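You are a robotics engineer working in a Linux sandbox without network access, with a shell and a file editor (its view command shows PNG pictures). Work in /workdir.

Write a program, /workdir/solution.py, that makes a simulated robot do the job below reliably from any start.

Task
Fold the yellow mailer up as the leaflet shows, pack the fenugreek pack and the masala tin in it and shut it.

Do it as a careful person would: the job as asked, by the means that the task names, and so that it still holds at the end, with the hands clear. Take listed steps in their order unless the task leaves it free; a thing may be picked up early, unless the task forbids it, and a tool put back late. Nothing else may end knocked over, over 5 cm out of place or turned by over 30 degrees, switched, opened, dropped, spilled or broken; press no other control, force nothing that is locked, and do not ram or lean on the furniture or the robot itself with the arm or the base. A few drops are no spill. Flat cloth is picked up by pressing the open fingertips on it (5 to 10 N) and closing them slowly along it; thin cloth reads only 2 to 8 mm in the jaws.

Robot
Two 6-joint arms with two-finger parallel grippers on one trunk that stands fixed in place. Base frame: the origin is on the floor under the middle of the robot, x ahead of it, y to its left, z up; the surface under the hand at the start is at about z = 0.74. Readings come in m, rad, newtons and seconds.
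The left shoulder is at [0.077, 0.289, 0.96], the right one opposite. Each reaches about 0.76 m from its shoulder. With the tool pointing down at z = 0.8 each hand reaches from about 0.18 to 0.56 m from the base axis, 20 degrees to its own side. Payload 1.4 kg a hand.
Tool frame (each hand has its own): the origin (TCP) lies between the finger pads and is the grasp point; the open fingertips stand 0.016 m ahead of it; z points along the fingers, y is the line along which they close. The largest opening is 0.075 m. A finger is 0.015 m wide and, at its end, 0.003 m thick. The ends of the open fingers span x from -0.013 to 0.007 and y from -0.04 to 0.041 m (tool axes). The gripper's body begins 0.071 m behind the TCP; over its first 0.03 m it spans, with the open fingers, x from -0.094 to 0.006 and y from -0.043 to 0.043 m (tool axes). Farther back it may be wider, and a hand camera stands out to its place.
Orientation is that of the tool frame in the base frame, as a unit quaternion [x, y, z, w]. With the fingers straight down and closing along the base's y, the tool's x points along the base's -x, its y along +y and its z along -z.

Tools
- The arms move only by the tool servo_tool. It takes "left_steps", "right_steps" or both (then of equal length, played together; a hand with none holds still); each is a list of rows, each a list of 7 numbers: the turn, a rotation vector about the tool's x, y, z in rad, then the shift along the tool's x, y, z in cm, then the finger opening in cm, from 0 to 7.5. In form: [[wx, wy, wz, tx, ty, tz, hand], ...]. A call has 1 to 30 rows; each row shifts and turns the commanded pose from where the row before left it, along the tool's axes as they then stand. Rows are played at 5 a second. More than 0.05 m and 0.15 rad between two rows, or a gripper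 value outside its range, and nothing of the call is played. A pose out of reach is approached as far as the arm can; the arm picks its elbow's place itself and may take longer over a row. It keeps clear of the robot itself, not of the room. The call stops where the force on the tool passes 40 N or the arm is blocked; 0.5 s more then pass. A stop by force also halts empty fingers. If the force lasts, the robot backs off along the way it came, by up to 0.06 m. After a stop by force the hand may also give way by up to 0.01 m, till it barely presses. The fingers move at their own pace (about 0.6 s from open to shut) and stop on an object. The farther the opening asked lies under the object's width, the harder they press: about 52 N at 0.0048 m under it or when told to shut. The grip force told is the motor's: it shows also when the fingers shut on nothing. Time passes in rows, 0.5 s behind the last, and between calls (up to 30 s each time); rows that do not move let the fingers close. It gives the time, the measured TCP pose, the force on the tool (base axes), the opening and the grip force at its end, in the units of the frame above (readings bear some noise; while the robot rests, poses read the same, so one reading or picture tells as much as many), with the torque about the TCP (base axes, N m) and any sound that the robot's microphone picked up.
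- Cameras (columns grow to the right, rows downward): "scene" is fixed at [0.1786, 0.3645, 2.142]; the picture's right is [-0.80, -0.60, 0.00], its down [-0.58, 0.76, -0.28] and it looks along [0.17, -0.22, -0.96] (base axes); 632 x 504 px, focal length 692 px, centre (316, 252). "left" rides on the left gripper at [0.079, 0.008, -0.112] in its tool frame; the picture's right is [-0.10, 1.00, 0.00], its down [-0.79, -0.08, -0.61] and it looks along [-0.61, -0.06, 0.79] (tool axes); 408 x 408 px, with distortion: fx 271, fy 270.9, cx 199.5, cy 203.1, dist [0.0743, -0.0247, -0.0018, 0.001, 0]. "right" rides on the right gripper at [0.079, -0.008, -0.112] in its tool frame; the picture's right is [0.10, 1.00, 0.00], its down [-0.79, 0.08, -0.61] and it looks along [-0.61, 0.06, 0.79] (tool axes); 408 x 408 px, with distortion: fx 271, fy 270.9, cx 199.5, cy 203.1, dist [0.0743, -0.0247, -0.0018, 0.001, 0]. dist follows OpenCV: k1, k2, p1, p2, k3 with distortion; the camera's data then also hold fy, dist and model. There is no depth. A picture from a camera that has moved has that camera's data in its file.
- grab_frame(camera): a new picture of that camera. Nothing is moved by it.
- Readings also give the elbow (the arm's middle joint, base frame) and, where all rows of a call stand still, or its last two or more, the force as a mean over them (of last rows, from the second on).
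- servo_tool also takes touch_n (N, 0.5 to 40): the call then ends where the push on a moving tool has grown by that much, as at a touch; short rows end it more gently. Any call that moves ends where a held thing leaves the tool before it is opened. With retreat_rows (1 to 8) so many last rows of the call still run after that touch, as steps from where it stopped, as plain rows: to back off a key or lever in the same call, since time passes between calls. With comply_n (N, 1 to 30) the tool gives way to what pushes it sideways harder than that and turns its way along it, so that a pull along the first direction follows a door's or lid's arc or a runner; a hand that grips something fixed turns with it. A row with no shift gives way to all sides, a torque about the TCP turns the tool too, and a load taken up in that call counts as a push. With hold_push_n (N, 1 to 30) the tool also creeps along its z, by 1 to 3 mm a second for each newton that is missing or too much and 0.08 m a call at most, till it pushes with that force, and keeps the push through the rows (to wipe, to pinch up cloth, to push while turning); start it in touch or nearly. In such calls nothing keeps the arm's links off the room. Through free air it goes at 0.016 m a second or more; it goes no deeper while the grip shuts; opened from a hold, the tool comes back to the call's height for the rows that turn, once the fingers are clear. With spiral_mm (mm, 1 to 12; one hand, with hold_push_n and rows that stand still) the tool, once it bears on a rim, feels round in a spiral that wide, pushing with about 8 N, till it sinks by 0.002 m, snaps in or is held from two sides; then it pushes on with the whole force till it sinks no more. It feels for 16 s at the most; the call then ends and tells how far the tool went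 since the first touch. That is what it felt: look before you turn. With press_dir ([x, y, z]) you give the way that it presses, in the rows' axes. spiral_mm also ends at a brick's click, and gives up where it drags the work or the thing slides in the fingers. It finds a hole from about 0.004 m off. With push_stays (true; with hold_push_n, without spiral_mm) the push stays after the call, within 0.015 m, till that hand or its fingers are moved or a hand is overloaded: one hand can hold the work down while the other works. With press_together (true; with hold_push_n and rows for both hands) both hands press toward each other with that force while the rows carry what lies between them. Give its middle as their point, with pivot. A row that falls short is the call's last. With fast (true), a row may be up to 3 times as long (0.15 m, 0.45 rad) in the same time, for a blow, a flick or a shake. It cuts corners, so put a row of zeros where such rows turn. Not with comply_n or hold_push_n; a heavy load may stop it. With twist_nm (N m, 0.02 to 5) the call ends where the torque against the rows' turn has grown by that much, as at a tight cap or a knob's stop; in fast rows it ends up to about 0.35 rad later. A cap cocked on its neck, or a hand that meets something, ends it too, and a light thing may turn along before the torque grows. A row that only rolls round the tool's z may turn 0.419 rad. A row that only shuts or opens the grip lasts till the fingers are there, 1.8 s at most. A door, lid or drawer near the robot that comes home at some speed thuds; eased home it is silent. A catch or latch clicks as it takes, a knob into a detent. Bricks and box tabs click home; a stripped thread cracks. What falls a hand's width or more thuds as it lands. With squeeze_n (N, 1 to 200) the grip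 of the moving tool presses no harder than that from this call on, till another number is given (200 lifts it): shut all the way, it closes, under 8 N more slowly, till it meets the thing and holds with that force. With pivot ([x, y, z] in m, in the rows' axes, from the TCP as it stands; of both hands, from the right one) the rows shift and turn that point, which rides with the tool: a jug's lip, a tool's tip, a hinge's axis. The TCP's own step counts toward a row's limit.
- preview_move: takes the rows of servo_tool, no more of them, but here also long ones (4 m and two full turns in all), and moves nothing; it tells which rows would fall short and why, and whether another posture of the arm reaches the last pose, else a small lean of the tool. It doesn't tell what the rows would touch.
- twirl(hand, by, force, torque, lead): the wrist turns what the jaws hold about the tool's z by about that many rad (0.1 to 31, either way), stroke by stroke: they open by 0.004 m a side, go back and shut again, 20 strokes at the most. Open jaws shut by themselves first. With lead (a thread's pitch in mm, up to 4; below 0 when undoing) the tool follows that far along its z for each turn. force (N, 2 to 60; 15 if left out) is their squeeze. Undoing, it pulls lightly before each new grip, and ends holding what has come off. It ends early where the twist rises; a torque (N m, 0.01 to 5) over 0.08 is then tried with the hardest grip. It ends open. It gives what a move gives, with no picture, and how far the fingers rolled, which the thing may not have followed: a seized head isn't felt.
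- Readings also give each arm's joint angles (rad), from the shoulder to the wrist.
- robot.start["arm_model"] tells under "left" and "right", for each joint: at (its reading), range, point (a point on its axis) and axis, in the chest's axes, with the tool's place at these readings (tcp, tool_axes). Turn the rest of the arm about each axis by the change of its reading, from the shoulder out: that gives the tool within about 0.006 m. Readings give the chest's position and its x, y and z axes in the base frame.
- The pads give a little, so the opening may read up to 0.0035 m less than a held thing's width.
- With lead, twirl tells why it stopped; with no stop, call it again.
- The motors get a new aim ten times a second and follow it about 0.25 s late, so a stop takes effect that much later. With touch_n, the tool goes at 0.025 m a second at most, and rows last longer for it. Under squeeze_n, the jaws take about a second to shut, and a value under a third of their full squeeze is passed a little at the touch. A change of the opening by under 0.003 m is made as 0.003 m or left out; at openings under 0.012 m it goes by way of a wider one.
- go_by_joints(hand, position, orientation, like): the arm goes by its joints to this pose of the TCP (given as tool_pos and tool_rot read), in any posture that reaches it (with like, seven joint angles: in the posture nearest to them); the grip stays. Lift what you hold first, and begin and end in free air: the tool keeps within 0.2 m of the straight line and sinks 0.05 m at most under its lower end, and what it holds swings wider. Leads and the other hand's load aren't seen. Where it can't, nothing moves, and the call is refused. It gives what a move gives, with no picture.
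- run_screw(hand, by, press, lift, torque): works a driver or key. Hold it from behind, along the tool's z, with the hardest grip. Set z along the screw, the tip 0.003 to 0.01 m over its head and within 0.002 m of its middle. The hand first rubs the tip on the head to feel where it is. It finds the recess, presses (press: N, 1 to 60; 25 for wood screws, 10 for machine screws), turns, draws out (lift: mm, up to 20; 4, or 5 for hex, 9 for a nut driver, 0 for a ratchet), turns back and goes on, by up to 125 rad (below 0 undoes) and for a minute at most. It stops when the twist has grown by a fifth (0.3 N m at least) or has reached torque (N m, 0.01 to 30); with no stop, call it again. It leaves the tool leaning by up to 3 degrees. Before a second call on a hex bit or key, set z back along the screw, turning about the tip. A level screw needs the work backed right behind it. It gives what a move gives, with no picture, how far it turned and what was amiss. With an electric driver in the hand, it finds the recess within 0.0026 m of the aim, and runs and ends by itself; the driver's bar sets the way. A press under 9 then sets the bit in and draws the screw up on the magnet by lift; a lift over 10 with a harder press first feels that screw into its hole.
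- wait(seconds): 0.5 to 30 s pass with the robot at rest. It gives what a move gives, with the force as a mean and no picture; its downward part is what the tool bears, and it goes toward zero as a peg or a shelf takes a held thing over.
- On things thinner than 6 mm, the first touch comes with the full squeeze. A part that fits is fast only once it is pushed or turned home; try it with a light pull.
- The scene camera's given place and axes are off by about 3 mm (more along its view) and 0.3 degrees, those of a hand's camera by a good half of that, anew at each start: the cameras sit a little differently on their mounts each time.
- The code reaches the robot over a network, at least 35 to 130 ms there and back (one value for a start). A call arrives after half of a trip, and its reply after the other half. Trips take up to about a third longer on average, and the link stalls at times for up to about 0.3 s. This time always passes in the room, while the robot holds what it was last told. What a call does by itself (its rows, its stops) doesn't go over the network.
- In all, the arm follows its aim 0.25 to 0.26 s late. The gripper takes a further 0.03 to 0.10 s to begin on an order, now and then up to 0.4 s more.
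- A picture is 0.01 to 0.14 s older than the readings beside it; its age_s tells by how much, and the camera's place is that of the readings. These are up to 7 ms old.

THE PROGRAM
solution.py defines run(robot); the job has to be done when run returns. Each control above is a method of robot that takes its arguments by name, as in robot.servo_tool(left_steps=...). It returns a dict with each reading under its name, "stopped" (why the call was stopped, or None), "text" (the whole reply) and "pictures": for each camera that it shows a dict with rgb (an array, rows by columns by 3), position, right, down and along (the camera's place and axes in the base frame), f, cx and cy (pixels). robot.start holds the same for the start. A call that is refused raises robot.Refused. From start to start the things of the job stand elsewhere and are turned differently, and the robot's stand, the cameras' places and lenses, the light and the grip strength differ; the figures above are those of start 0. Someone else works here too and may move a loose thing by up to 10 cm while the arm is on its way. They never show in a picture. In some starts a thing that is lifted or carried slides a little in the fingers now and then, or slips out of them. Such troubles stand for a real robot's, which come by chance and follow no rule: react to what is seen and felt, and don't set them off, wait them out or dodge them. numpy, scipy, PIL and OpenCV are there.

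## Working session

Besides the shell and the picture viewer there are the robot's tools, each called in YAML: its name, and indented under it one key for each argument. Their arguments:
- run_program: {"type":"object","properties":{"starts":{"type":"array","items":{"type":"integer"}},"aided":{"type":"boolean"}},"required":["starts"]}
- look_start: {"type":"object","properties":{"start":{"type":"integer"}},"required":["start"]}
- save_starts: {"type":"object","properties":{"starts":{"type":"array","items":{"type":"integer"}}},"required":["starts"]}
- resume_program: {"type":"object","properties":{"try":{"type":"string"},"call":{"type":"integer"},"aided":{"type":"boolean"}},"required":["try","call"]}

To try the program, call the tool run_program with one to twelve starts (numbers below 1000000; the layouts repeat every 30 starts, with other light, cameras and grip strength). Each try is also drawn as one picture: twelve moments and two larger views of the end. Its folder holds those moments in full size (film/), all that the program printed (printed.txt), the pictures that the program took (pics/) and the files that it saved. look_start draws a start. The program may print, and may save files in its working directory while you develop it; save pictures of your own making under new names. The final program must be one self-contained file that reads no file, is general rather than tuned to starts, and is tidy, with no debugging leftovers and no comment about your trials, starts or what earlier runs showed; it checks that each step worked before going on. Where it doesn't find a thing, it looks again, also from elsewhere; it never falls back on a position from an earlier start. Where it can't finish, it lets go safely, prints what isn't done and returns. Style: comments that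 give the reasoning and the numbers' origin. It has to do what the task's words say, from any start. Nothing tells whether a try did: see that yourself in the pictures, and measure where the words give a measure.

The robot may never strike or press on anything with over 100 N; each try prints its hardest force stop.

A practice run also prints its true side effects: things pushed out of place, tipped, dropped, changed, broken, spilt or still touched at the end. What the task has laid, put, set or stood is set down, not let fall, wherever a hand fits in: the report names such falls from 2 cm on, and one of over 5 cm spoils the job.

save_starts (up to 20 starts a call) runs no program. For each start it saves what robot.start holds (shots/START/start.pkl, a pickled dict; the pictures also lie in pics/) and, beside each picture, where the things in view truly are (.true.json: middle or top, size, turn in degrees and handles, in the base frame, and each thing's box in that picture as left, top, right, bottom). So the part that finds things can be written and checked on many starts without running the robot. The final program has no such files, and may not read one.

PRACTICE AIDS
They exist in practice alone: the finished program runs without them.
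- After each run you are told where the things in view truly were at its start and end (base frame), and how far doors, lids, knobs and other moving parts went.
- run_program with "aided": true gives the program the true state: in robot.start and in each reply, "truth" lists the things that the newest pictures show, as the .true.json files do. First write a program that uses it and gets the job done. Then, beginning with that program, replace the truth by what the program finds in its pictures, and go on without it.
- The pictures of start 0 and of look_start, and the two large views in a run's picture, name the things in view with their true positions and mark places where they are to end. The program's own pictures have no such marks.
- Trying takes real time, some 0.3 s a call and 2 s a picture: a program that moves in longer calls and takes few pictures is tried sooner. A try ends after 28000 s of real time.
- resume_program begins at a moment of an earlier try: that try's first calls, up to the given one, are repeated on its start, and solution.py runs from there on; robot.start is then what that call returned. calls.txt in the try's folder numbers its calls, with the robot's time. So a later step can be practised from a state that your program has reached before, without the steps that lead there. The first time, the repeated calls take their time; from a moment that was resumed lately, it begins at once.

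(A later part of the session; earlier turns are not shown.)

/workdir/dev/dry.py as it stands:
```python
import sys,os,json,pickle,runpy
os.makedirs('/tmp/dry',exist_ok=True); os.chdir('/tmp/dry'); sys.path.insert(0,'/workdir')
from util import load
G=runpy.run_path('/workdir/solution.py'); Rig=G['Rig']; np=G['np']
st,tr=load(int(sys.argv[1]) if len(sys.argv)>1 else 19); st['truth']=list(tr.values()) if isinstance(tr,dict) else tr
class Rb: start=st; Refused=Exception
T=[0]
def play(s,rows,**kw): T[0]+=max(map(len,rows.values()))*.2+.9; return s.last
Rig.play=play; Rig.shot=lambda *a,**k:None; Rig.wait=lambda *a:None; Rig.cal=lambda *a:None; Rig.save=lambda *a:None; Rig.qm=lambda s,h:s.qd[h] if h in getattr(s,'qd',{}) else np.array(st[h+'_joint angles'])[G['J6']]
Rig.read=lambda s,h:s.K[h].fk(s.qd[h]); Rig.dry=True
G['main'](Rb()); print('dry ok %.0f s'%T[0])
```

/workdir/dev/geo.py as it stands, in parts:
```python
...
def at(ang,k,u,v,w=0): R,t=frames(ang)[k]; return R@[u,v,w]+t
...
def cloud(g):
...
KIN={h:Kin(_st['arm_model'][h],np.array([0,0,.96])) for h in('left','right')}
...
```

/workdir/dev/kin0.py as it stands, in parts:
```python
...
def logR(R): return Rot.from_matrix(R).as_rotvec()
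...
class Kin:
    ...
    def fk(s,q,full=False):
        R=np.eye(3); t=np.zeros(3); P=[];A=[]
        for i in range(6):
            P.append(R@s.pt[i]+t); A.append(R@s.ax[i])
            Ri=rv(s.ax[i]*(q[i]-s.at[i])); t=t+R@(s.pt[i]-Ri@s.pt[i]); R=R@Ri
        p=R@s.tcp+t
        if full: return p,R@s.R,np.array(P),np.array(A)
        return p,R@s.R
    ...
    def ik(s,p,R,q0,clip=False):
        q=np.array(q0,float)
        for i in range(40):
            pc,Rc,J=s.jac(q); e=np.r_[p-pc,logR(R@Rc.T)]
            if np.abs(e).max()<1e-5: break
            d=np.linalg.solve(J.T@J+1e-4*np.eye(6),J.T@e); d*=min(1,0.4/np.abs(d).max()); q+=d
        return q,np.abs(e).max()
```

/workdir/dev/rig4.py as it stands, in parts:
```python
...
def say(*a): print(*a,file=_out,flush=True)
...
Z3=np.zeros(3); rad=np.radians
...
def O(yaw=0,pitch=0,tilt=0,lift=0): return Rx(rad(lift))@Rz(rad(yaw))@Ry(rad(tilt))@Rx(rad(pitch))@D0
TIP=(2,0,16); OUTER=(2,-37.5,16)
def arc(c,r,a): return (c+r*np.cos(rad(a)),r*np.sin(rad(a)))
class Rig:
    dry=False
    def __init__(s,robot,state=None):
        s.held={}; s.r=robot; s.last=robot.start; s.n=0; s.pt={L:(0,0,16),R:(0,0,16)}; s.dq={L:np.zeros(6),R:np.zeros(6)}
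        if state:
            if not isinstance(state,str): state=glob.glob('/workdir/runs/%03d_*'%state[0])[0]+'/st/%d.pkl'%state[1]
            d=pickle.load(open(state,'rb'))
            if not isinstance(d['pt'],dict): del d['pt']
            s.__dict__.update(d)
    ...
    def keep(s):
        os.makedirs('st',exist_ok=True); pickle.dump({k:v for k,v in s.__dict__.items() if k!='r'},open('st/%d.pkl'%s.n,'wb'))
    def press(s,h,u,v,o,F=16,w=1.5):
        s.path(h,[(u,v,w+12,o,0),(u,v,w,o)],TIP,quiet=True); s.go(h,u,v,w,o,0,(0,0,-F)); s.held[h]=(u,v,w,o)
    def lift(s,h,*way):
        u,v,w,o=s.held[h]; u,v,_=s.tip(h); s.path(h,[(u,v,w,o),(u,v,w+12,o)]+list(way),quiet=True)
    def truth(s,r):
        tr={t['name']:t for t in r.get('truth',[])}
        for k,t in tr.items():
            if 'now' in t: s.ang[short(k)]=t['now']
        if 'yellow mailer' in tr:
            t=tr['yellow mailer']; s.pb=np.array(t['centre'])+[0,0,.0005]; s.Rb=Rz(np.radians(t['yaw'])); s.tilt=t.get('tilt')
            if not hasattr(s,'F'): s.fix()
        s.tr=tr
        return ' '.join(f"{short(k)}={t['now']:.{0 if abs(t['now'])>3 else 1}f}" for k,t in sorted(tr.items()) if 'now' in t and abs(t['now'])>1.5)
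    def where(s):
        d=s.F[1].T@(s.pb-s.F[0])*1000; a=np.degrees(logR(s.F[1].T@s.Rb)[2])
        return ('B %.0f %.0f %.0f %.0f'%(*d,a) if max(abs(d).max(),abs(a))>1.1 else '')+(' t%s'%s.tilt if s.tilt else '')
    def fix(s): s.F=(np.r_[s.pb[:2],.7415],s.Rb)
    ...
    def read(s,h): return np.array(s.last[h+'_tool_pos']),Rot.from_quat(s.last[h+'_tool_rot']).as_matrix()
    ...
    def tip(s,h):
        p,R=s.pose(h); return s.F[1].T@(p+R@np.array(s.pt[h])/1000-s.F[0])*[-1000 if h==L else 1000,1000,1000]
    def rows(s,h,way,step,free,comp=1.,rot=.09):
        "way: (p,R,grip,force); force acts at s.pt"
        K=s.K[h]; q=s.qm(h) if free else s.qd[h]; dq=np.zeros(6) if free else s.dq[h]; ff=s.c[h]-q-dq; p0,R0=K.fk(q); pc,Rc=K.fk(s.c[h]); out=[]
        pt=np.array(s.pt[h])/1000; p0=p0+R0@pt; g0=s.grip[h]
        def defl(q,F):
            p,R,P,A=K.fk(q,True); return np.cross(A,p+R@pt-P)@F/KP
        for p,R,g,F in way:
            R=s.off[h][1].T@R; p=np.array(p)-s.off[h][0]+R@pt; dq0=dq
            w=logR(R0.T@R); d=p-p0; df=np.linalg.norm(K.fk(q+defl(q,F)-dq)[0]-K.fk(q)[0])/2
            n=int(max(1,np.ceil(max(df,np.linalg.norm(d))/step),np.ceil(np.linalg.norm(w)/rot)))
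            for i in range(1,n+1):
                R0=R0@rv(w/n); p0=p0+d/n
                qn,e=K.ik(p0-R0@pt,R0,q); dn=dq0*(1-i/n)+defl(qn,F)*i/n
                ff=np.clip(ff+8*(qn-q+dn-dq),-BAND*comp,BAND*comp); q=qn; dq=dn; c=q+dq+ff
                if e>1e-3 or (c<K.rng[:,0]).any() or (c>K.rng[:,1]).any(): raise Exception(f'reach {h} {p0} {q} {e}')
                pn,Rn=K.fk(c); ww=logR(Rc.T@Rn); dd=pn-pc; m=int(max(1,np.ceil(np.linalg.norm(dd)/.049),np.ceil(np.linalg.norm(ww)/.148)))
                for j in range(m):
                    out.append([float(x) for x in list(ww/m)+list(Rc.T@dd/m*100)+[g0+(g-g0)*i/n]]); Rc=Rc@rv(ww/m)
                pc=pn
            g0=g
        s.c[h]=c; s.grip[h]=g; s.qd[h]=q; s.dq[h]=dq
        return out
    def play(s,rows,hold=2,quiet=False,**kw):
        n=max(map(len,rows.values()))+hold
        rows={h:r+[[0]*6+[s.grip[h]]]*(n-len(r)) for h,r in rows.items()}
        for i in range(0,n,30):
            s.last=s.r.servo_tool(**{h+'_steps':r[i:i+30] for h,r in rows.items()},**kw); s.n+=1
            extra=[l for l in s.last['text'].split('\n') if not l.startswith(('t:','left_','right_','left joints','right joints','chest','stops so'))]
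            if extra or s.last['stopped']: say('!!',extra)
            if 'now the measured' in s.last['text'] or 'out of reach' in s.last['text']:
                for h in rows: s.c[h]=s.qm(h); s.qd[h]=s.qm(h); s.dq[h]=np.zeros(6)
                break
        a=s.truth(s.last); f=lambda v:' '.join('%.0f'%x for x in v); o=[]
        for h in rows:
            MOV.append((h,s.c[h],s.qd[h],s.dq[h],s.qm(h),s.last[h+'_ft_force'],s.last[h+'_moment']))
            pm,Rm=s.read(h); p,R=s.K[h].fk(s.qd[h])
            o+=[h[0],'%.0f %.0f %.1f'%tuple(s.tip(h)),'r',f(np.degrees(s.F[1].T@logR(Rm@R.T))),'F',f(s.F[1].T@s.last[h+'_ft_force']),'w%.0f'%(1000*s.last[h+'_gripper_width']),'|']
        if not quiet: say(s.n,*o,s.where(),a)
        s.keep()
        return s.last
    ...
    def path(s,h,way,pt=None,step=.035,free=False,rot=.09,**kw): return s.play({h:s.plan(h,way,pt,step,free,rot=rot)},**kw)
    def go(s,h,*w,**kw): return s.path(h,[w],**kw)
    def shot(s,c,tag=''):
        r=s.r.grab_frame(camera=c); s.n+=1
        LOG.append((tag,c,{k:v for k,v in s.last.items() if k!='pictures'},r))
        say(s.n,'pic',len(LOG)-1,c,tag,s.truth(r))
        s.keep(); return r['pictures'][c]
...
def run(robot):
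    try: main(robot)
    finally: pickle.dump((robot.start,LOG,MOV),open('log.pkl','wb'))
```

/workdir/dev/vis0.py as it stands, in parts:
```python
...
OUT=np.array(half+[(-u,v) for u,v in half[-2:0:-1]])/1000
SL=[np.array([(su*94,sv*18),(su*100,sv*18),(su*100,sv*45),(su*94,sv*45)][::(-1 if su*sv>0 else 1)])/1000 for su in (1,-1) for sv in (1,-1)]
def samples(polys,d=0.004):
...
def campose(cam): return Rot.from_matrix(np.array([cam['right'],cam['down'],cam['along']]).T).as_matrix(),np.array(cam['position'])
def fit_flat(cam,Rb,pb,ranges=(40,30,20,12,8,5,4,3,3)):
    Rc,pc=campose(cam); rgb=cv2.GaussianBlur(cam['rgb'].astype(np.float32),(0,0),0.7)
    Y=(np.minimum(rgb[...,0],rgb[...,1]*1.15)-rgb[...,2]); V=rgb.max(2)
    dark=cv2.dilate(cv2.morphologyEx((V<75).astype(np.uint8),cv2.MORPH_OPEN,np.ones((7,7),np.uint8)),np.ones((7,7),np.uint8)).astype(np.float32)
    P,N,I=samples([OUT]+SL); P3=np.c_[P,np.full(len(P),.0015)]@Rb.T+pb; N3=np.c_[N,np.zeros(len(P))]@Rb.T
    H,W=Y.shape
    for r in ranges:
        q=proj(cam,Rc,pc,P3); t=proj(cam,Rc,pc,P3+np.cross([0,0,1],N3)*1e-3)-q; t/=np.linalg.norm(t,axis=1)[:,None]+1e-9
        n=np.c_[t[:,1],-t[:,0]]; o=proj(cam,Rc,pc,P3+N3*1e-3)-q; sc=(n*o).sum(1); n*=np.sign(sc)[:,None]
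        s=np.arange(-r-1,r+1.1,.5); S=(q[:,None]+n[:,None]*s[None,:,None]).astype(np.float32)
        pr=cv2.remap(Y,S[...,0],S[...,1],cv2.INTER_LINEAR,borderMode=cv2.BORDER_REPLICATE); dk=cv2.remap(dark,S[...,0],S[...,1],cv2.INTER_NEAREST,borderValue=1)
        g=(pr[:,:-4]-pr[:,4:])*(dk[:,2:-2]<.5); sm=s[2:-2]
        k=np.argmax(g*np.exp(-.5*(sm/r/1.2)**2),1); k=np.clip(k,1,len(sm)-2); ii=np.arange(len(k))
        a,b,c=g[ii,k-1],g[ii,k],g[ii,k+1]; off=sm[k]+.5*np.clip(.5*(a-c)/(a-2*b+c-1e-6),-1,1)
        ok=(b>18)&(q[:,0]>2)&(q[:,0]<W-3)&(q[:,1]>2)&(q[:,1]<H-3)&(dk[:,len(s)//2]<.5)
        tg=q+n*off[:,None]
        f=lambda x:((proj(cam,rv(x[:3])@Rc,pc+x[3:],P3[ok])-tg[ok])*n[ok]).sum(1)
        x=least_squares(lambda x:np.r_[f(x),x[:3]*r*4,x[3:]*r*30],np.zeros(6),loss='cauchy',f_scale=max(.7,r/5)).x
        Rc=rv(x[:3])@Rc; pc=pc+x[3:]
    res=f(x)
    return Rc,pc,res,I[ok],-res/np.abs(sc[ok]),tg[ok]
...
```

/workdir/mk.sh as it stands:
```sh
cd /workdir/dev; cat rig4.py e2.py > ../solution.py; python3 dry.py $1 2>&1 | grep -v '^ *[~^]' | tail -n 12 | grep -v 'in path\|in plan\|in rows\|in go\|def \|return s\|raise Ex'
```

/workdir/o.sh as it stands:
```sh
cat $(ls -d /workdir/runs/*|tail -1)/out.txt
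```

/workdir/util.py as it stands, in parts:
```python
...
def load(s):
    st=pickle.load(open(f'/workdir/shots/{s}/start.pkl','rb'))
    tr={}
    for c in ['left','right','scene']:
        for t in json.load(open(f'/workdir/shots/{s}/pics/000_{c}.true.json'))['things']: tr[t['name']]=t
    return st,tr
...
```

View /workdir/v/a.png

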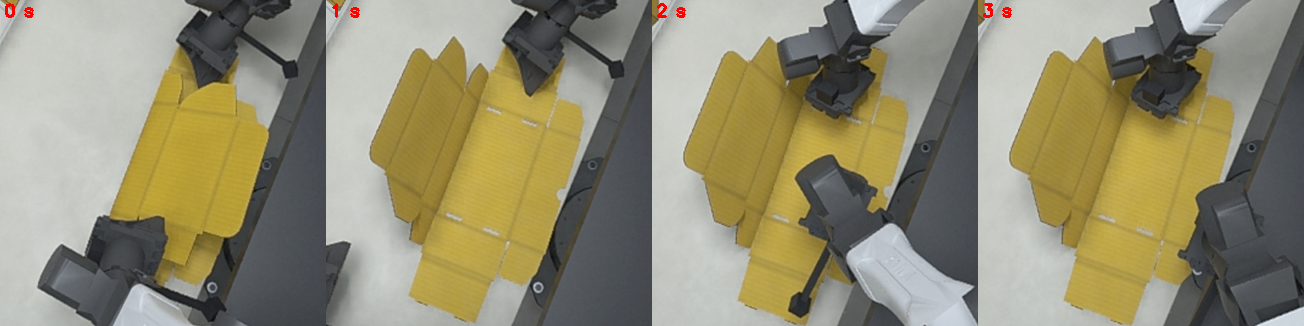

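```bash
cd /workdir; cut -c1-110 runs/020_start19/out.txt | tail -n 16; cd dev; cat > e2.py <<'EOF'
def row(p0,R0,p,R,g): return [float(x) for x in list(logR(R0.T@R))+list(R0.T@(p-p0)*100)+[g]]
def main(robot):
    g=Rig(robot); rng=np.random.default_rng(0)
    g.play({L:g.rows(L,[([.33,.55,.9],DOWN,0,Z3)],.04,True),R:g.rows(R,[([.33,-.55,.9],DOWN,0,Z3)],.04,True)})
    c={h:g.K[h].fk(g.c[h]) for h in(L,R)}; D=[]
    def ok(h,p,R):
        q,e=g.K[h].ik(p,R,g.c[h]); return e<1e-4 and (q>g.K[h].rng[:,0]+.05).all() and (q<g.K[h].rng[:,1]-.05).all()
    while len(D)<500 and not g.dry:
        h,s=((L,-1),(R,1))[int(rng.random()<.5)]
        Rr=Rx(s*rng.uniform(-.3,.9))@Ry(-rng.uniform(-.3,.6))@Rz(s*rng.uniform(-.6,1.9))@DOWN
        P=np.array([.43,rng.uniform(-.2,.45) if h==L else rng.uniform(-.35,.2),rng.uniform(.75,.87)])
        ps=[P-[.01*i,0,0] for i in range(30)]
        if not all(ok(h,ps[i],Rr) for i in(0,8,16)): continue
        b=[row(*c[h],ps[0],Rr,0)]+[row(ps[0],Rr,ps[1],Rr,0)]*29
        try: o=robot.preview_move(**{h+'_steps':b})['text']
        except robot.Refused as e: o='REF'+str(e)
        D.append((h,Rr,ps,o))
    pickle.dump(D,open('D.pkl','wb'))
    for d in D[:3]: say(d[-1][:400])
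EOF
sh ../mk.sh
```

```text
58 r 220 -1 132.3 r -0 -1 0 F -0 -1 -3 w75 | B 2 0 -0 0 ROW=58 RWT=13
59 r 149 -2 32.6 r -0 0 0 F 1 -2 2 w0 | B 2 0 -0 0 ROW=58 RWT=13
60 r 96 -0 51.8 r 0 2 0 F 2 1 -3 w0 | B 2 0 -0 0 ROW=99 RWT=13
61 r 68 3 46.9 r 1 2 0 F 3 -3 3 w0 | B 2 0 -0 0 ROW=129 RWT=13
62 r 61 3 38.5 r 1 1 -0 F 4 -3 4 w0 | B 2 0 -0 0 ROW=139 RWT=13
63 r 59 3 35.9 r 0 1 -0 F 8 -4 10 w0 | B 2 0 -0 0 ROW=142 RWT=13
64 r 59 3 34.8 r -1 0 -0 F 11 -4 18 w0 | B 2 0 -0 0 ROW=142 RWT=13
65 r 59 3 34.1 r -1 1 -0 F 14 -5 21 w0 | B 2 0 -0 0 ROW=143 RWT=13
66 pic 0 right  ROW=143 RWT=13
CHECKPOINT c call 66
67 r 130 -2 38.5 r -0 -1 0 F -2 3 -2 w0 | B 2 0 -0 0 ROW=82 RWT=13
68 r 172 -1 45.9 r -0 -1 0 F -2 3 -3 w0 | B 2 0 -0 0 ROW=82 RWT=13
69 pic 1 right  ROW=82 RWT=13
70 pic 2 scene  ROW=82 RWT=13
CHECKPOINT d call 70
dry ok 4 s
```

run_program:
  starts: [19]
  aided: true

```text
start 19: the program ran to its end; ended at 48 s after 501 calls; force stops 0; side effects: none; picture: runs/033_start19/film.png
truly, at the start (base frame, m): yellow mailer middle [0.354, 0.083, 0.741], turned -92.0 degrees; fenugreek pack middle [0.507, -0.314, 0.758], turned -88.0 degrees; yellow mailer inside top [0.358, 0.083, 0.743], turned -92.0 degrees; masala tin middle [0.413, -0.318, 0.758], turned -88.0 degrees; yellow mailer front wall middle [0.261, 0.086, 0.741], turned to 0.0 degrees (shut 90.0, open 0.0); yellow mailer right front ear middle [0.258, -0.042, 0.741], turned to -0.0 degrees (shut 90.0, open 0.0); yellow mailer right outer wall middle [0.35, -0.052, 0.741], turned to 0.0 degrees (shut 90.0, open 0.0); yellow mailer left front ear middle [0.266, 0.213, 0.741], turned to -0.0 degrees (shut 90.0, open 0.0); yellow mailer right inner wall middle [0.348, -0.121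, 0.741], turned to 0.0 degrees (shut 90.0, open 0.0); yellow mailer right wall top middle [0.349, -0.087, 0.741], turned to 0.0 degrees (shut 90.0, open 0.0); yellow mailer left outer wall middle [0.358, 0.218, 0.741], turned to 0.0 degrees (shut 90.0, open 0.0); yellow mailer back wall middle [0.447, 0.08, 0.741], turned to -0.0 degrees (shut 90.0, open 0.0); bamboo board middle [0.46, -0.316, 0.744], turned -88.0 degrees; yellow mailer right back ear middle [0.442, -0.047, 0.741], turned to 0.0 degrees (shut 90.0, open 0.0); yellow mailer left wall top middle [0.359, 0.253, 0.741], turned to 0.0 degrees (shut 90.0, open 0.0); yellow mailer left back ear middle [0.45, 0.208, 0.741], turned to 0.0 degrees (shut 90.0, open 0.0)
truly, at the end (base frame, m): yellow mailer middle [0.354, 0.083, 0.741], turned -92.0 degrees; fenugreek pack middle [0.507, -0.314, 0.758], turned -88.0 degrees; yellow mailer inside top [0.358, 0.083, 0.743], turned -92.0 degrees; masala tin middle [0.413, -0.318, 0.758], turned -88.0 degrees; yellow t-shirt middle [0.583, -0.541, 0.772], its own corners (two of the hem, then the upper outer ends) [[0.504, -0.545, 0.741], [0.576, -0.537, 0.741], [0.632, -0.639, 0.741], [0.528, -0.464, 0.741]], the middle of its top edge [0.667, -0.564, 0.745], 21% lying open; bamboo board middle [0.46, -0.316, 0.744], turned -88.0 degrees; yellow mailer left inner wall middle [0.36, 0.287, 0.741], turned to 0.0 degrees (shut 90.0, open 0.0); blue napkin middle [0.592, 0.668, 0.765], its own corners [[0.55, 0.676, 0.741], [0.588, 0.778, 0.741], [0.542, 0.687, 0.789], [0.657, 0.544, 0.743]], 21% lying open; yellow mailer left wall top middle [0.359, 0.253, 0.741], turned to 0.0 degrees (shut 90.0, open 0.0); yellow mailer left outer wall middle [0.358, 0.218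, 0.741], turned to 0.0 degrees (shut 90.0, open 0.0); yellow mailer left front ear middle [0.266, 0.213, 0.741], turned to -0.0 degrees (shut 90.0, open 0.0); yellow mailer left back ear middle [0.45, 0.208, 0.741], turned to 0.0 degrees (shut 90.0, open 0.0)
truly, parts that move: yellow mailer front wall turns from 90 (shut) to 0 (open) degrees: 0 at the start, 0 to 0 on the way, 0 at the end; yellow mailer right front ear turns from 90 (shut) to 0 (open) degrees: -0 at the start, -0 to -0 on the way, -0 at the end; yellow mailer right outer wall turns from 90 (shut) to 0 (open) degrees: 0 at the start, 0 to 0 on the way, 0 at the end; yellow mailer left front ear turns from 90 (shut) to 0 (open) degrees: -0 at the start, -0 to -0 on the way, -0 at the end; yellow mailer right inner wall turns from 90 (shut) to 0 (open) degrees: 0 at the start, 0 to 0 on the way, 0 at the end; yellow mailer right wall top turns from 90 (shut) to 0 (open) degrees: 0 at the start, 0 to 0 on the way, 0 at the end; yellow mailer left outer wall turns from 90 (shut) to 0 (open) degrees: 0 at the start, 0 to 0 on the way, 0 at the end; yellow mailer back wall turns from 90 (shut) to 0 (open) degrees: -0 at the start, -0 to -0 on the way, -0 at the end
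```

```bash
sh /workdir/o.sh
```

```text
1 l 470 -45 140.2 r -1 1 0 F 3 -3 -1 w0 | r 635 -4 141.0 r -1 0 -0 F -3 -4 -1 w0 |  
left hand would fall short: row 27, 28, 29, 30 (row 27: the arm would meet the robot's body; short by 0.012 m and 0.0 rad; no clear posture reaches the last pose from here)
left hand would fall short: row 21, 22, 23, 24, 25, 26, 27, 28, 29, 30 (row 21: the arm would meet the robot's body; short by 0.008 m and 0.0 rad; no clear posture reaches the last pose from here)
left hand would fall short: row 26, 27, 28, 29, 30 (row 26: the arm would meet the robot's body; short by 0.008 m and 0.0 rad; no clear posture reaches the last pose from here)
```

```bash
cd /workdir/dev; cat > t.py <<'EOF'
from geo import *
import re
D=pickle.load(open('../runs/033_start19/D.pkl','rb')); rows=[]
X0,N=cloud(0)
for h,R,ps,o in D:
    m=re.search(r"row (\d+): the arm would meet the robot's body; short by ([\d.]+) m and ([\d.]+)",o)
    if not m: continue
    p=ps[int(m[1])-1]+[float(m[2]),0,0]
    if float(m[3])>.02: continue
    X=X0@R.T/1000+p; K=KIN[h]; q0=K.at.copy(); d=p[:2]-K.pt[0][:2]; az=np.arctan2(d[1],d[0]); q0[0]=az; q0[5]=np.angle(np.exp(1j*(az-np.arctan2(-R[1,0],-R[0,0]))))
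    q,e=K.ik(p,R,q0); P=K.fk(q,True)[2]; i=X[:,0].argmin()
    rows.append((h[0],N[i],*X[i],*P[4],*P[3],*(p+R@[.085,0,-.12])))
print(len(rows))
for k in('cam','rail','motor'):
    A=np.array([r[2:] for r in rows if r[1]==k]); print(k,len(A))
    if len(A)==0: continue
    A=A[A[:,1].argsort()]
    for a in A[::max(1,len(A)//16)]: print((a*1000).round().astype(int))
EOF
python3 t.py
```

```text
491
cam 371
[ 140 -441  839  236 -379  953  197 -362 1025  169 -431  836]
[ 145 -345  818  264 -283  944  195 -289  991  176 -345  814]
[ 113 -277  919  307 -283  939  286 -285 1020  136 -258  930]
[ 144 -230  862  255 -139  984  200 -185 1027  173 -222  854]
[ 153 -154  826  318 -146  927  257 -183  970  178 -173  827]
[ 147 -108  843  220    7  972  186  -59 1010  173  -93  836]
[ 109  -78  902  222   47  980  197   -6 1040  138  -76  889]
[  30  -45  942  166  -43 1031  146   20 1083   52  -28  927]
[ 150    5  878  301   49  961  267   -1 1018  175   -8  865]
[ 137   50  886  287   39  979  243   89 1029  160   65  872]
[  32   88  917  157  141 1012  147   95 1081   53  109  910]
[ 135  124  894  250  -22  955  229   13 1028  164  122  906]
[  27  175  945  178  234 1002  110  272 1032   53  158  949]
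[  89  245  898  266  259  957  205  271 1013  107  219  903]
[ 123  303  987  298  371  988  270  363 1066  147  283  982]
[  75  375  933  257  343  988  216  334 1060   97  387  952]
[  62  486  846  181  518  956  162  484 1030   90  498  840]
rail 65
[ 147 -305  867  269 -284  951  248 -286 1032  176 -401  906]
[ 133 -247  915  224 -327  996  192 -322 1073  187 -432  920]
[ 154 -212  851  228 -132  916  201 -160  990  182 -292  883]
[ 106 -174  966  183 -233 1013  122 -266 1061  183 -320  881]
[ 127 -133  932  182 -116  999  168  -70 1068  180   45  935]
[ 158 -119  808  268 -102  884  262 -108  968  267 -261  883]
[ 116 -105  912  195  -87 1008  178  -38 1074  217   59  927]
[ 121  -36  919  201  -99  997  160 -157 1042  210 -198  865]
[ 138  -29  905  198  -18  977  179   24 1047  204  143  923]
[ 155    4  879  209   93  947  195   56 1021  195  -74  904]
[ 128   40  970  218  106 1033  176  158 1083  202  204  899]
[ 133   63  906  191   26 1010  160   91 1054  170  144  884]
[ 152   78  881  238   48  965  214    2 1031  213  -96  875]
[ 123   99  962  234  164 1008  185  202 1064  226  232  867]
[ 145  102  861  240   59  969  210   99 1036  198  194  876]
[ 109  217  936  186  248 1012  141  266 1080  172  390  961]
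[ 133  444  878  224  435  979  197  412 1055  160  532  931]
motor 55
[ 107 -349 1001  182 -350  996  136 -331 1064  181 -422  890]
[ 116 -277  994  191 -261  989  133 -279 1047  188 -398  935]
[  74 -210  999  133 -171  986  113 -207 1058  164 -333  987]
[ 131 -175  952  193 -136  964  148 -192 1009  226 -275  887]
[  85 -156 1037  138 -118 1016  123 -153 1090  152 -286  992]
[ 142 -134  953  204  -99  947  170 -146 1008  207 -255  887]
[ 131  -94  945  180 -138  957  161  -69 1001  219   -3  860]
[ 142  -85  935  194  -44  952  157 -114  979  216 -144  816]
[  89  -60 1009  141  -27  999  127  -73 1068  128 -193  944]
[  50  -48 1023   96  -16 1016   91  -59 1088   90 -183  964]
[ 129   10  964  178   53  975  154  -18 1011  199  -64  850]
[ 112   28  978  158   71  998  138   -6 1023  193  -28  862]
[131  45 936 184  83 926 170  40 997 197 -86 893]
[134  92 958 188  56 971 151 126 999 186 156 829]
[ 103  120 1034  147  162 1023  137  107 1085  152    8  943]
[145 146 929 197 108 949 150 174 966 206 177 793]
[  91  161  993  150  133  998  119  190 1051  134  282  911]
[  94  276 1027  166  249 1029  107  277 1082  183  384  968]
[121 388 932 190 419 931 148 381 993 157 499 834]
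```

```bash
cd /workdir/dev; python3 - <<'EOF'
s=open('rig4.py').read()
s=s.replace("""                pn,Rn=K.fk(c); ww""","""                pn,Rn=K.fk(c); X=BODY[:,:3]@Rn.T+pn; m=(X[:,0]-BODY[:,3]-np.interp(X[:,2],[.89,1.03],[.155,.10])).min()
                if m<0: raise Exception(f'body {h} {m} {p0}')
                ww""")
s=s.replace("TIP=(2,0,16);","BODY=np.array([(85,0,-120,20),(-44,0,-190,32)]+[(x,y,z,0) for x in(-94,8) for y in(-45,45) for z in(-60,-101)])/1000\nTIP=(2,0,16);")
s=s.replace("""s.dq[h]=np.zeros(6)
                break""","""s.dq[h]=np.zeros(6)
                say(s.n,'STOP',s.where(),s.truth(s.last)); s.keep(); raise Halt()""")
s=s.replace("class Rig:","class Halt(Exception): pass\nclass Rig:")
s=s.replace("    try: main(robot)\n","    try: main(robot)\n    except Halt: pass\n")
s=s.replace("""    def truth(s,r):""","""    def drag(s,h,x,y,yaw,u=0,v=0,o=(0,0,0),F=10):
        s.fix(); s.path(h,[(u,v,15,o,7.5),(u,v,1.5,o)],TIP,quiet=True); s.go(h,u,v,1.5,o,None,(0,0,-F),quiet=True)
        p=np.array([x,y,.7415]); Rb=Rz(rad(yaw)); d=Rb.T@(p-s.F[0]); d=d/max(np.linalg.norm(d),.02)*.45*F*[-1 if h==L else 1,1,0]
        s.go(h,u,v,1.5,o,None,d+[0,0,-F],quiet=True); s.F=(p,Rb); s.go(h,u,v,1.5,o,None,d+[0,0,-F],step=.012)
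        s.path(h,[(u,v,1.5,o,None,(0,0,-F)),(u,v,1.5,o),(u,v,25,o)])
        if s.dry: s.pb,s.Rb=s.F
        s.fix()
    def truth(s,r):""")
open('rig4.py','w').write(s)
EOF
cat > e2.py <<'EOF'
def main(robot):
    g=Rig(robot,(32,35)); H=(75,32,-5)
    o=(0,15,45)
    def P(a,T=2): c,s=arc(0,1,a); return (80,61.5+130*c,130*s,o,None,(0,-T*s,T*c))
    g.path(L,[P(20,0),(200,190,45,o)],quiet=True)
    g.lift(R,(20,-10,30,(60,15,0))); say(g.where())
    g.drag(R,.39,.085,-90,20,-10,(90,15,0))
    g.path(R,[(150,-25,30,(0,15,40))],quiet=True); g.press(R,155,-25,(0,15,40)); g.fix()
    g.path(L,[(200,180,45,o),P(22,0)],quiet=True)
    g.path(L,[P(a) for a in range(40,101,10)],step=.012)
    for a in(120,135,145,152): g.path(L,[P(a-5),P(a)],step=.012)
    g.path(L,[P(a,0) for a in range(140,59,-10)],step=.02)
    g.go(L,200,*arc(61.5,135,60),o)
    H=(90,28,2); o=(90,15,-10); FR=(2,25,16)
    g.lift(R,(150,-25,60,(30,20,30)),(70,0,50,H)); g.press(R,50,12,H); g.fix()
    g.path(L,[(220,0,120,(0,15,30)),(140,-100,90,(60,15,0),5.)],quiet=True)
    g.path(L,[(25,-132,30,o),(25,-132,10,o)],FR,quiet=True)
    g.path(L,[(25,-132,-1.5,o),(25,-132,-1.5,o,None,(0,0,-3))],step=.01)
    N=8
    g.go(L,25,-123,-1.5,o,None,(0,N,-2),step=.004)
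    for a in(5,15,25,35,45):
        T=min(3.5,a/4); c,s=arc(0,1,a); g.go(L,25,-61.5-61*c,63*s,o,None,(0,N*c+T*s,-N*s+T*c),step=.003)
    g.go(L,25,-140,55,o)
    o=(90,20,-15)
    g.path(L,[(70,-145,55,o,0),(70,-135,3,o)],TIP)
    def P(a,N,T=3.5):
        c,s=arc(0,1,a); r=61 if a<80 else 53; return (70,-61.5-r*c-4,r*s-10*(a<80)+4*(a>100),o,None,(0,N*c+T*s,-N*s+T*c))
    g.go(L,70,-123,3,o,None,(0,3,0),step=.006)
    for a,N in((25,4),(45,3),(70,2),(95,1),(120,0),(135,0),(145,0)): g.go(L,*P(a,N),step=.006)
    for T in(8,14):
        g.path(L,[P(120,0)[:4],P(80,0)[:4],P(55,0)[:4]])
        g.path(L,[P(a,0) for a in(80,100,120,140)]+[P(140,0,T)],step=.01)
    g.path(L,[P(120,0)[:4],P(80,0)[:4],P(55,0)[:4],(90,-100,90,o)]); g.shot('scene')
EOF
sh ../mk.sh
```

```text
dry ok 94 s
```

resume_program:
  try: "runs/032_start19"
  call: 35
  aided: true

```text
start 19: the program crashed; ended at 142 s after 31 calls; force stops 0; side effects: spice mailer is still touched; picture: runs/034_start19/film.png
truly, at the start (base frame, m): yellow mailer middle [0.354, 0.083, 0.741], turned -92.0 degrees; fenugreek pack middle [0.507, -0.314, 0.758], turned -88.0 degrees; yellow mailer inside top [0.358, 0.083, 0.743], turned -92.0 degrees; masala tin middle [0.413, -0.318, 0.758], turned -88.0 degrees; yellow mailer front wall middle [0.261, 0.086, 0.741], turned to 0.0 degrees (shut 90.0, open 0.0); yellow mailer right front ear middle [0.258, -0.042, 0.741], turned to -0.0 degrees (shut 90.0, open 0.0); yellow mailer right outer wall middle [0.35, -0.052, 0.741], turned to 0.0 degrees (shut 90.0, open 0.0); yellow mailer left front ear middle [0.266, 0.213, 0.741], turned to -0.0 degrees (shut 90.0, open 0.0); yellow mailer right inner wall middle [0.348, -0.121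, 0.741], turned to 0.0 degrees (shut 90.0, open 0.0); yellow mailer right wall top middle [0.349, -0.087, 0.741], turned to 0.0 degrees (shut 90.0, open 0.0); yellow mailer left outer wall middle [0.358, 0.218, 0.741], turned to 0.0 degrees (shut 90.0, open 0.0); yellow mailer back wall middle [0.447, 0.08, 0.741], turned to -0.0 degrees (shut 90.0, open 0.0); bamboo board middle [0.46, -0.316, 0.744], turned -88.0 degrees; yellow mailer right back ear middle [0.442, -0.047, 0.741], turned to 0.0 degrees (shut 90.0, open 0.0); yellow mailer left wall top middle [0.359, 0.253, 0.741], turned to 0.0 degrees (shut 90.0, open 0.0); yellow mailer left back ear middle [0.45, 0.208, 0.741], turned to 0.0 degrees (shut 90.0, open 0.0)
truly, at the end (base frame, m): yellow mailer middle [0.372, 0.09, 0.741], turned -90.0 degrees; fenugreek pack middle [0.507, -0.314, 0.758], turned -88.0 degrees; yellow mailer inside top [0.376, 0.09, 0.743], turned -90.0 degrees; masala tin middle [0.413, -0.318, 0.758], turned -88.0 degrees; yellow mailer right outer wall middle [0.371, -0.045, 0.742], turned to 0.1 degrees (shut 90.0, open 0.0); yellow mailer right back ear middle [0.443, -0.038, 0.77], turned to -0.5 degrees (shut 90.0, open 0.0); yellow mailer back wall middle [0.443, 0.09, 0.771], turned to 70.8 degrees (shut 90.0, open 0.0); yellow mailer front wall middle [0.279, 0.09, 0.742], turned to 1.1 degrees (shut 90.0, open 0.0); yellow mailer right wall top middle [0.371, -0.08, 0.742], turned to 1.1 degrees (shut 90.0, open 0.0); yellow mailer right front ear middle [0.279, -0.037, 0.743], turned to 1.2 degrees (shut 90.0, open 0.0); yellow mailer left front ear middle [0.28, 0.218, 0.742], turned to 0.1 degrees (shut 90.0, open 0.0); yellow mailer right lid wing middle [0.468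, -0.026, 0.86], turned to 0.0 degrees (shut 90.0, open 0.0); yellow mailer lid middle [0.468, 0.09, 0.859], turned to 5.3 degrees (shut 90.0, open 0.0); yellow mailer right inner wall middle [0.371, -0.114, 0.742], turned to 0.0 degrees (shut 90.0, open 0.0); yellow mailer left outer wall middle [0.372, 0.225, 0.742], turned to 0.0 degrees (shut 90.0, open 0.0); yellow mailer left back ear middle [0.444, 0.217, 0.77], turned to -0.5 degrees (shut 90.0, open 0.0)
truly, parts that move: yellow mailer front wall turns from 90 (shut) to 0 (open) degrees: 0 at the start, 0 to 1.1 on the way, 1.1 at the end; yellow mailer right front ear turns from 90 (shut) to 0 (open) degrees: -0 at the start, -0 to 2.3 on the way, 1.2 at the end; yellow mailer right outer wall turns from 90 (shut) to 0 (open) degrees: 0 at the start, -0.1 to 2.4 on the way, 0.1 at the end; yellow mailer left front ear turns from 90 (shut) to 0 (open) degrees: -0 at the start, -0 to 0.1 on the way, 0.1 at the end; yellow mailer right inner wall turns from 90 (shut) to 0 (open) degrees: 0 at the start, 0 to 0 on the way, 0 at the end; yellow mailer right wall top turns from 90 (shut) to 0 (open) degrees: 0 at the start, 0 to 2 on the way, 1.1 at the end; yellow mailer left outer wall turns from 90 (shut) to 0 (open) degrees: 0 at the start, -0.7 to 0.7 on the way, 0 at the end; yellow mailer back wall turns from 90 (shut) to 0 (open) degrees: -0 at the start, -0 to 94.1 on the way, 70.8 at the end
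Traceback (most recent call last):
  File "solution.py", line 135, in run
    try: main(robot)
         ~~~~^^^^^^^
  File "solution.py", line 162, in main
    g.path(L,[(70,-145,55,o,0),(70,-135,3,o)],TIP)
    ~~~~~~^^^^^^^^^^^^^^^^^^^^^^^^^^^^^^^^^^^^^^^^
  File "solution.py", line 122, in path
    def path(s,h,way,pt=None,step=.035,free=False,rot=.09,**kw): return s.play({h:s.plan(h,way,pt,step,free,rot=rot)},**kw)
                                                                                  ~~~~~~^^^^^^^^^^^^^^^^^^^^^^^^^^^^
  File "solution.py", line 119, in plan
    return s.rows(h,W,step,free,**kw)
           ~~~~~~^^^^^^^^^^^^^^^^^^^^
  File "solution.py", line 84, in rows
    if m<0: raise Exception(f'body {h} {m} {p0}')
            ^^^^^^^^^^^^^^^^^^^^^^^^^^^^^^^^^^^^^
Exception: body left -0.007095887123822975 [0.218 0.156 0.797]
```

```bash
sh /workdir/o.sh; cd /workdir; python3 dev/show.py - -n 4 -s .8
```

```text
41 r 20 -6 2.1 r 1 -0 -0 F 1 -7 11 w75 | B -4 -10 -0 -1 BW=32 LLW=30
42 r 20 -14 19.7 r -0 -0 -0 F 0 0 -1 w75 | B -4 -10 1 -1 BW=32 LLW=30
45 r 160 -30 -4.2 r -1 -1 -0 F -0 -0 16 w0 |  BW=32 LLW=30
47 l 88 38 119.6 r -0 2 1 F -3 5 -1 w0 | B -2 -13 10 5 t4 BW=94 LLW=32 L=4 RBE=-3.0 RFE=2.1 ROW=2.4 RWT=2.0
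48 l 87 -9 104.7 r -1 2 0 F -1 4 1 w0 | B -3 -13 1 5 LLW=31 L=4
49 l 86 -36 85.1 r -2 2 0 F -1 4 -0 w0 | B -3 -13 1 5 LLW=31 L=4
50 l 85 -48 70.0 r -1 1 0 F -0 1 5 w0 | B -3 -13 1 5 LBE=-3 LLW=31 L=12 RBE=-4
51 l 84 -54 59.1 r -0 1 0 F -0 1 5 w0 | B -3 -13 1 5 LBE=-8 LLW=31 L=19 RBE=-8
52 l 80 126 112.5 r -0 -0 -0 F -1 -4 0 w0 | B -3 -13 1 5 BW=74 LLW=31 L=6
53 l 204 128 118.7 r -0 0 0 F 2 -4 -0 w0 | B -3 -13 1 5 BW=74 LLW=31
56 r 54 9 0.2 r -0 -1 -0 F 2 -1 20 w0 | B -1 -14 -0 4 BW=71 LLW=31 L=5
59 l 31 -136 -1.8 r -0 1 -0 F -0 1 11 w50 |  BW=71 L=5
60 l 30 -113 -0.7 r 3 1 1 F -3 -8 2 w50 | B -1 5 -0 -2 BW=71 L=5
61 l 4 -65 27.6 r 12 -3 1 F 0 -1 -1 w50 | B -1 7 -0 -2 BW=71 L=5
62 l 2 -58 38.3 r 13 -4 1 F 0 -1 -3 w50 | B -1 7 -0 -2 BW=71 L=5
63 l 5 -57 45.9 r 13 -4 1 F 0 -1 -3 w50 | B -1 7 -0 -2 BW=71 L=5
64 l 7 -56 52.4 r 12 -3 1 F 0 -0 -3 w50 | B -1 7 -0 -2 BW=71 LLW=31 L=5
65 l 11 -54 58.0 r 11 -3 1 F 0 -1 -2 w50 | B -1 7 -0 -2 BW=71 LLW=31 L=5
66 l 25 -143 53.5 r -0 -0 -0 F 2 2 -0 w50 | B -1 7 -0 -2 BW=71 L=5Traceback (most recent call last):
  File "/workdir/dev/show.py", line 25, in <module>
    cv2.imwrite('/workdir/v/a.png',np.vstack([np.hstack(ims[k:k+nc]) for k in range(0,len(ims),nc)]))
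                                   ~~~~~~~~~^^^^^^^^^^^^^^^^^^^^^^^^^^^^^^^^^^^^^^^^^^^^^^^^^^^^^^^^
    return _nx.concatenate(arrs, 0, dtype=dtype, casting=casting)
           ~~~~~~~~~~~~~~~^^^^^^^^^^^^^^^^^^^^^^^^^^^^^^^^^^^^^^^
ValueError: need at least one array to concatenate
```

```bash
cd /workdir/dev; python3 - <<'EOF'
s=open('vis0.py').read()
s=s.replace("def fit_flat(cam,Rb,pb,ranges=(40,30,20,12,8,5,4,3,3)):","def fit_flat(cam,Rb,pb,ranges=(40,30,20,12,8,5,4,3,3),vmax=1):")
s=s.replace("P,N,I=samples([OUT]+SL); P3","P,N,I=samples([OUT]+SL); k=P[:,1]<vmax; P,N,I=P[k],N[k],I[k]; P3")
open('vis0.py','w').write(s)
s=open('rig4.py').read()
s=s.replace("""    def truth(s,r):""","""    def true(s,h,vmax=.06):
        cam=s.shot(h,'true')
        if s.dry: return
        pm,Rm=s.read(h); R0,p0=campose(cam); p0=p0+Rm@s.mnt[h]/1000; dp,dR=s.off[h]; cam=dict(cam,position=pm+dp+dR@(p0-pm)); cam['right'],cam['down'],cam['along']=(dR@R0).T
        Rc,pc,res,*_=fit_flat(cam,s.Rb,s.pb,(25,18,12,8,5,4,3,3),vmax); Rt=Rc@R0.T@Rm; pt=Rc@R0.T@(pm-p0)+pc; M=MI if h==L else np.eye(3)
        say('true tip',M@s.F[1].T@(pt+Rt@np.array(s.pt[h])/1000-s.F[0])*1000,'read',s.tip(h),'rot',np.degrees(s.F[1].T@logR(Rc@R0.T@dR.T)),'res %.2f n %d'%(np.median(abs(res)),len(res)))
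    def truth(s,r):""")
open('rig4.py','w').write(s)
EOF
cat > e2.py <<'EOF'
def main(robot):
    g=Rig(robot,(34,58)); o=(90,15,-10); FR=(2,25,16)
    g.go(L,25,-132,50,o); g.true(L)
    g.go(L,25,-132,10,o); g.true(L)
    g.path(L,[(25,-132,-1.5,o),(25,-132,-1.5,o,None,(0,0,-3))],step=.01); g.true(L)
    g.go(L,25,-123,-1.5,o,None,(0,4,-3),step=.004); g.true(L)
    g.go(L,25,-123,-1.5,o,None,(0,8,-3),step=.004); g.true(L)
    g.go(L,25,-123,-1.5,o,None,(0,8,-1.5),step=.004); g.true(L)
    g.go(L,25,-123,-1.5,o,None,(0,8,0),step=.004); g.true(L)
EOF
sh ../mk.sh
```

```text
dry ok 10 s
```

resume_program:
  try: "runs/034_start19"
  call: 58
  aided: true

```text
start 19: the program ran to its end; ended at 138 s after 14 calls; force stops 0; side effects: spice mailer is still touched; picture: runs/035_start19/film.png
truly, at the start (base frame, m): yellow mailer middle [0.354, 0.083, 0.741], turned -92.0 degrees; fenugreek pack middle [0.507, -0.314, 0.758], turned -88.0 degrees; yellow mailer inside top [0.358, 0.083, 0.743], turned -92.0 degrees; masala tin middle [0.413, -0.318, 0.758], turned -88.0 degrees; yellow mailer front wall middle [0.261, 0.086, 0.741], turned to 0.0 degrees (shut 90.0, open 0.0); yellow mailer right front ear middle [0.258, -0.042, 0.741], turned to -0.0 degrees (shut 90.0, open 0.0); yellow mailer right outer wall middle [0.35, -0.052, 0.741], turned to 0.0 degrees (shut 90.0, open 0.0); yellow mailer left front ear middle [0.266, 0.213, 0.741], turned to -0.0 degrees (shut 90.0, open 0.0); yellow mailer right inner wall middle [0.348, -0.121, 0.741], turned to 0.0 degrees (shut 90.0, open 0.0); yellow mailer right wall top middle [0.349, -0.087, 0.741], turned to 0.0 degrees (shut 90.0, open 0.0); yellow mailer left outer wall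 middle [0.358, 0.218, 0.741], turned to 0.0 degrees (shut 90.0, open 0.0); yellow mailer back wall middle [0.447, 0.08, 0.741], turned to -0.0 degrees (shut 90.0, open 0.0); bamboo board middle [0.46, -0.316, 0.744], turned -88.0 degrees; yellow mailer right back ear middle [0.442, -0.047, 0.741], turned to 0.0 degrees (shut 90.0, open 0.0); yellow mailer left wall top middle [0.359, 0.253, 0.741], turned to 0.0 degrees (shut 90.0, open 0.0); yellow mailer left back ear middle [0.45, 0.208, 0.741], turned to 0.0 degrees (shut 90.0, open 0.0)
truly, at the end (base frame, m): yellow mailer middle [0.369, 0.09, 0.741], turned -90.0 degrees; fenugreek pack middle [0.507, -0.314, 0.758], turned -88.0 degrees; yellow mailer inside top [0.373, 0.09, 0.743], turned -90.0 degrees; masala tin middle [0.413, -0.318, 0.758], turned -88.0 degrees; yellow mailer front wall middle [0.276, 0.09, 0.742], turned to 0.0 degrees (shut 90.0, open 0.0); yellow mailer right outer wall middle [0.37, -0.045, 0.742], turned to 0.0 degrees (shut 90.0, open 0.0); yellow mailer right back ear middle [0.441, -0.037, 0.77], turned to -0.5 degrees (shut 90.0, open 0.0); yellow mailer back wall middle [0.441, 0.091, 0.771], turned to 70.9 degrees (shut 90.0, open 0.0); yellow mailer right wall top middle [0.37, -0.08, 0.742], turned to 1.2 degrees (shut 90.0, open 0.0); yellow mailer right front ear middle [0.278, -0.038, 0.742], turned to 1.2 degrees (shut 90.0, open 0.0); yellow mailer left front ear middle [0.277, 0.217, 0.742], turned to 0.1 degrees (shut 90.0, open 0.0); yellow mailer right lid wing middle [0.466, -0.025, 0.86], turned to 0.0 degrees (shut 90.0, open 0.0); yellow mailer lid middle [0.465, 0.091, 0.859], turned to 5.2 degrees (shut 90.0, open 0.0); yellow mailer right inner wall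 middle [0.37, -0.114, 0.742], turned to 0.0 degrees (shut 90.0, open 0.0); yellow mailer left outer wall middle [0.368, 0.225, 0.742], turned to 0.0 degrees (shut 90.0, open 0.0); yellow mailer left back ear middle [0.44, 0.218, 0.77], turned to -0.5 degrees (shut 90.0, open 0.0)
truly, parts that move: yellow mailer front wall turns from 90 (shut) to 0 (open) degrees: 0 at the start, 0 to 0 on the way, 0 at the end; yellow mailer right front ear turns from 90 (shut) to 0 (open) degrees: -0 at the start, -0 to 2.3 on the way, 1.2 at the end; yellow mailer right outer wall turns from 90 (shut) to 0 (open) degrees: 0 at the start, -0.1 to 2.4 on the way, 0 at the end; yellow mailer left front ear turns from 90 (shut) to 0 (open) degrees: -0 at the start, -0 to 0.1 on the way, 0.1 at the end; yellow mailer right inner wall turns from 90 (shut) to 0 (open) degrees: 0 at the start, 0 to 0 on the way, 0 at the end; yellow mailer right wall top turns from 90 (shut) to 0 (open) degrees: 0 at the start, 0 to 2 on the way, 1.2 at the end; yellow mailer left outer wall turns from 90 (shut) to 0 (open) degrees: 0 at the start, -0.7 to 0.7 on the way, 0 at the end; yellow mailer back wall turns from 90 (shut) to 0 (open) degrees: -0 at the start, -0 to 94.1 on the way, 70.9 at the end
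```

```bash
sh /workdir/o.sh | grep -v pic; cd /workdir; python3 dev/show.py - 1 2 3 4 5 6 -n 3 -c 100,80,320,260 -s 1.8
```

```text
59 l 23 -127 53.2 r 1 -0 -0 F -1 0 -1 w50 |  BW=71 L=5
true tip [  30.141 -131.662   55.043] read [  22.732 -127.358   53.207] rot [-0.7   -0.14  -0.065] res 0.23 n 108
61 l 31 -136 6.3 r -0 1 -0 F -1 0 2 w50 |  BW=71 L=5
true tip [  31.485 -139.055    6.713] read [  31.14  -135.812    6.324] rot [ 0.345  0.376 -0.008] res 0.13 n 62
63 l 31 -136 -1.8 r -0 1 -0 F -1 -0 11 w50 |  BW=71 L=5
true tip [  27.931 -139.404   -4.314] read [  30.999 -136.277   -1.828] rot [ 0.726 -0.224  0.039] res 0.12 n 62
65 l 32 -133 -1.8 r -2 1 0 F -2 -9 10 w50 |  BW=71 L=5
true tip [  36.128 -138.545    0.244] read [  31.518 -132.663   -1.826] rot [-0.602  0.161 -0.493] res 0.13 n 64
67 l 8 -69 14.0 r 11 -3 1 F 0 -0 -2 w50 | B -1 4 -0 -2 BW=71 L=5
true tip [ 13.261 -75.205  18.485] read [  7.588 -68.957  14.048] rot [-0.323  0.307 -0.654] res 0.24 n 93
69 l 7 -67 15.3 r 12 -3 1 F 0 0 -2 w50 | B -1 4 -0 -2 BW=71 L=5
true tip [ 13.373 -73.199  20.53 ] read [  6.524 -67.384  15.317] rot [-0.34   0.441 -0.755] res 0.25 n 93
71 l 5 -66 16.3 r 12 -3 1 F 1 -1 -2 w50 | B -1 4 -0 -2 BW=71 L=5
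true tip [ 11.934 -72.211  21.476] read [  5.451 -66.113  16.264] rot [-0.365  0.428 -0.76 ] res 0.23 n 96
```

View /workdir/v/a.png

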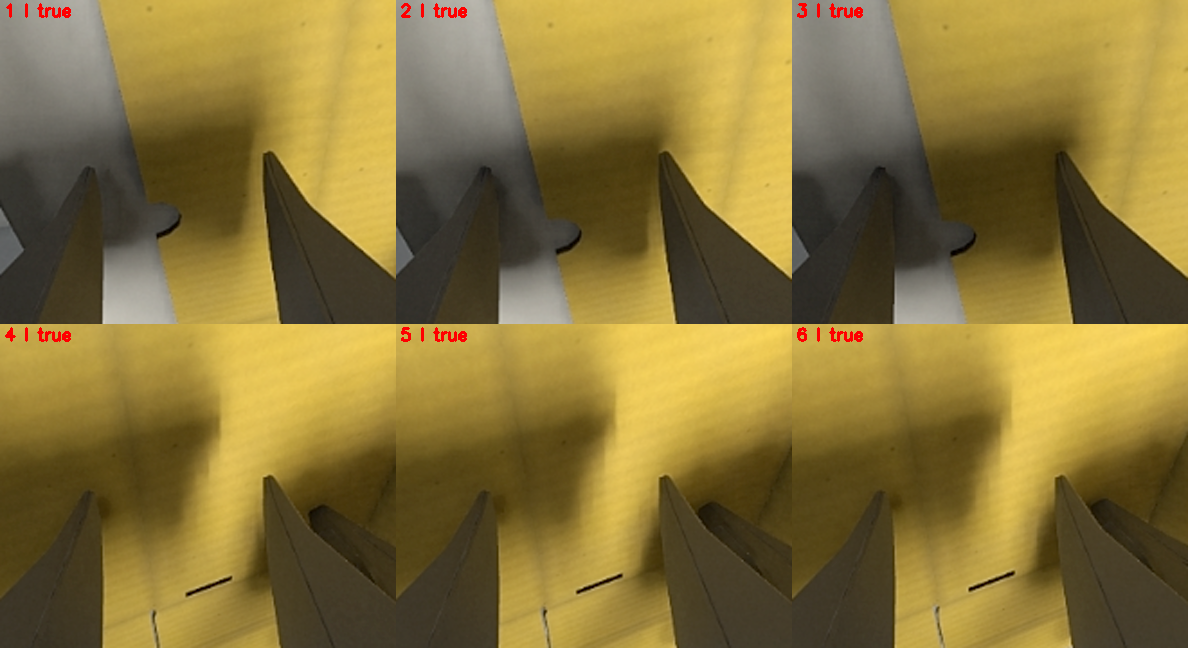

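```bash
cd /workdir/dev; cat > e2.py <<'EOF'
def main(robot):
    g=Rig(robot,(34,58)); g.held[R]=(50,12,1.5,(90,28,2))
    g.lift(R,(100,0,80,(80,28,0)),(200,0,100,(60,20,0))); g.fix()
    u=35; MID=(2,-11,16); IN=(2,-38.5,16); o=(90,8,-2.3)
    g.path(L,[(u,-82,15,o,7.5),(u,-82,4,o)],MID,step=.02); g.true(L)
    g.go(L,u,-82,.5,o,None,(0,0,-16))
    g.go(L,u,-82,.5,o,0,(0,0,-16),squeeze_n=8,hold=6); g.true(L)
    for t in(3,8,15,25,35,45):
        g.go(L,u,-57,1.5,(90,8,t),0,(0,0,-16),pt=IN,rot=.04)
    g.go(L,u,-57,1.5,(90,8,45),7.5,(0,0,-16),hold=4)
    g.path(L,[(u,-57,1.5,(90,8,45)),(u,-45,25,(90,8,45)),(u,-45,60,(90,8,0))])
EOF
sh ../mk.sh
```

```text
Traceback (most recent call last):
  File "/workdir/dev/dry.py", line 11, in <module>
    G['main'](Rb()); print('dry ok %.0f s'%T[0])
  File "/workdir/solution.py", line 154, in main
    g.path(L,[(u,-57,1.5,(90,8,45)),(u,-45,25,(90,8,45)),(u,-45,60,(90,8,0))])
Exception: reach left [0.319 0.125 0.767] [ 0.494  1.009  1.302  1.525  1.099 -1.181] 1.0587005638829083e-07
```

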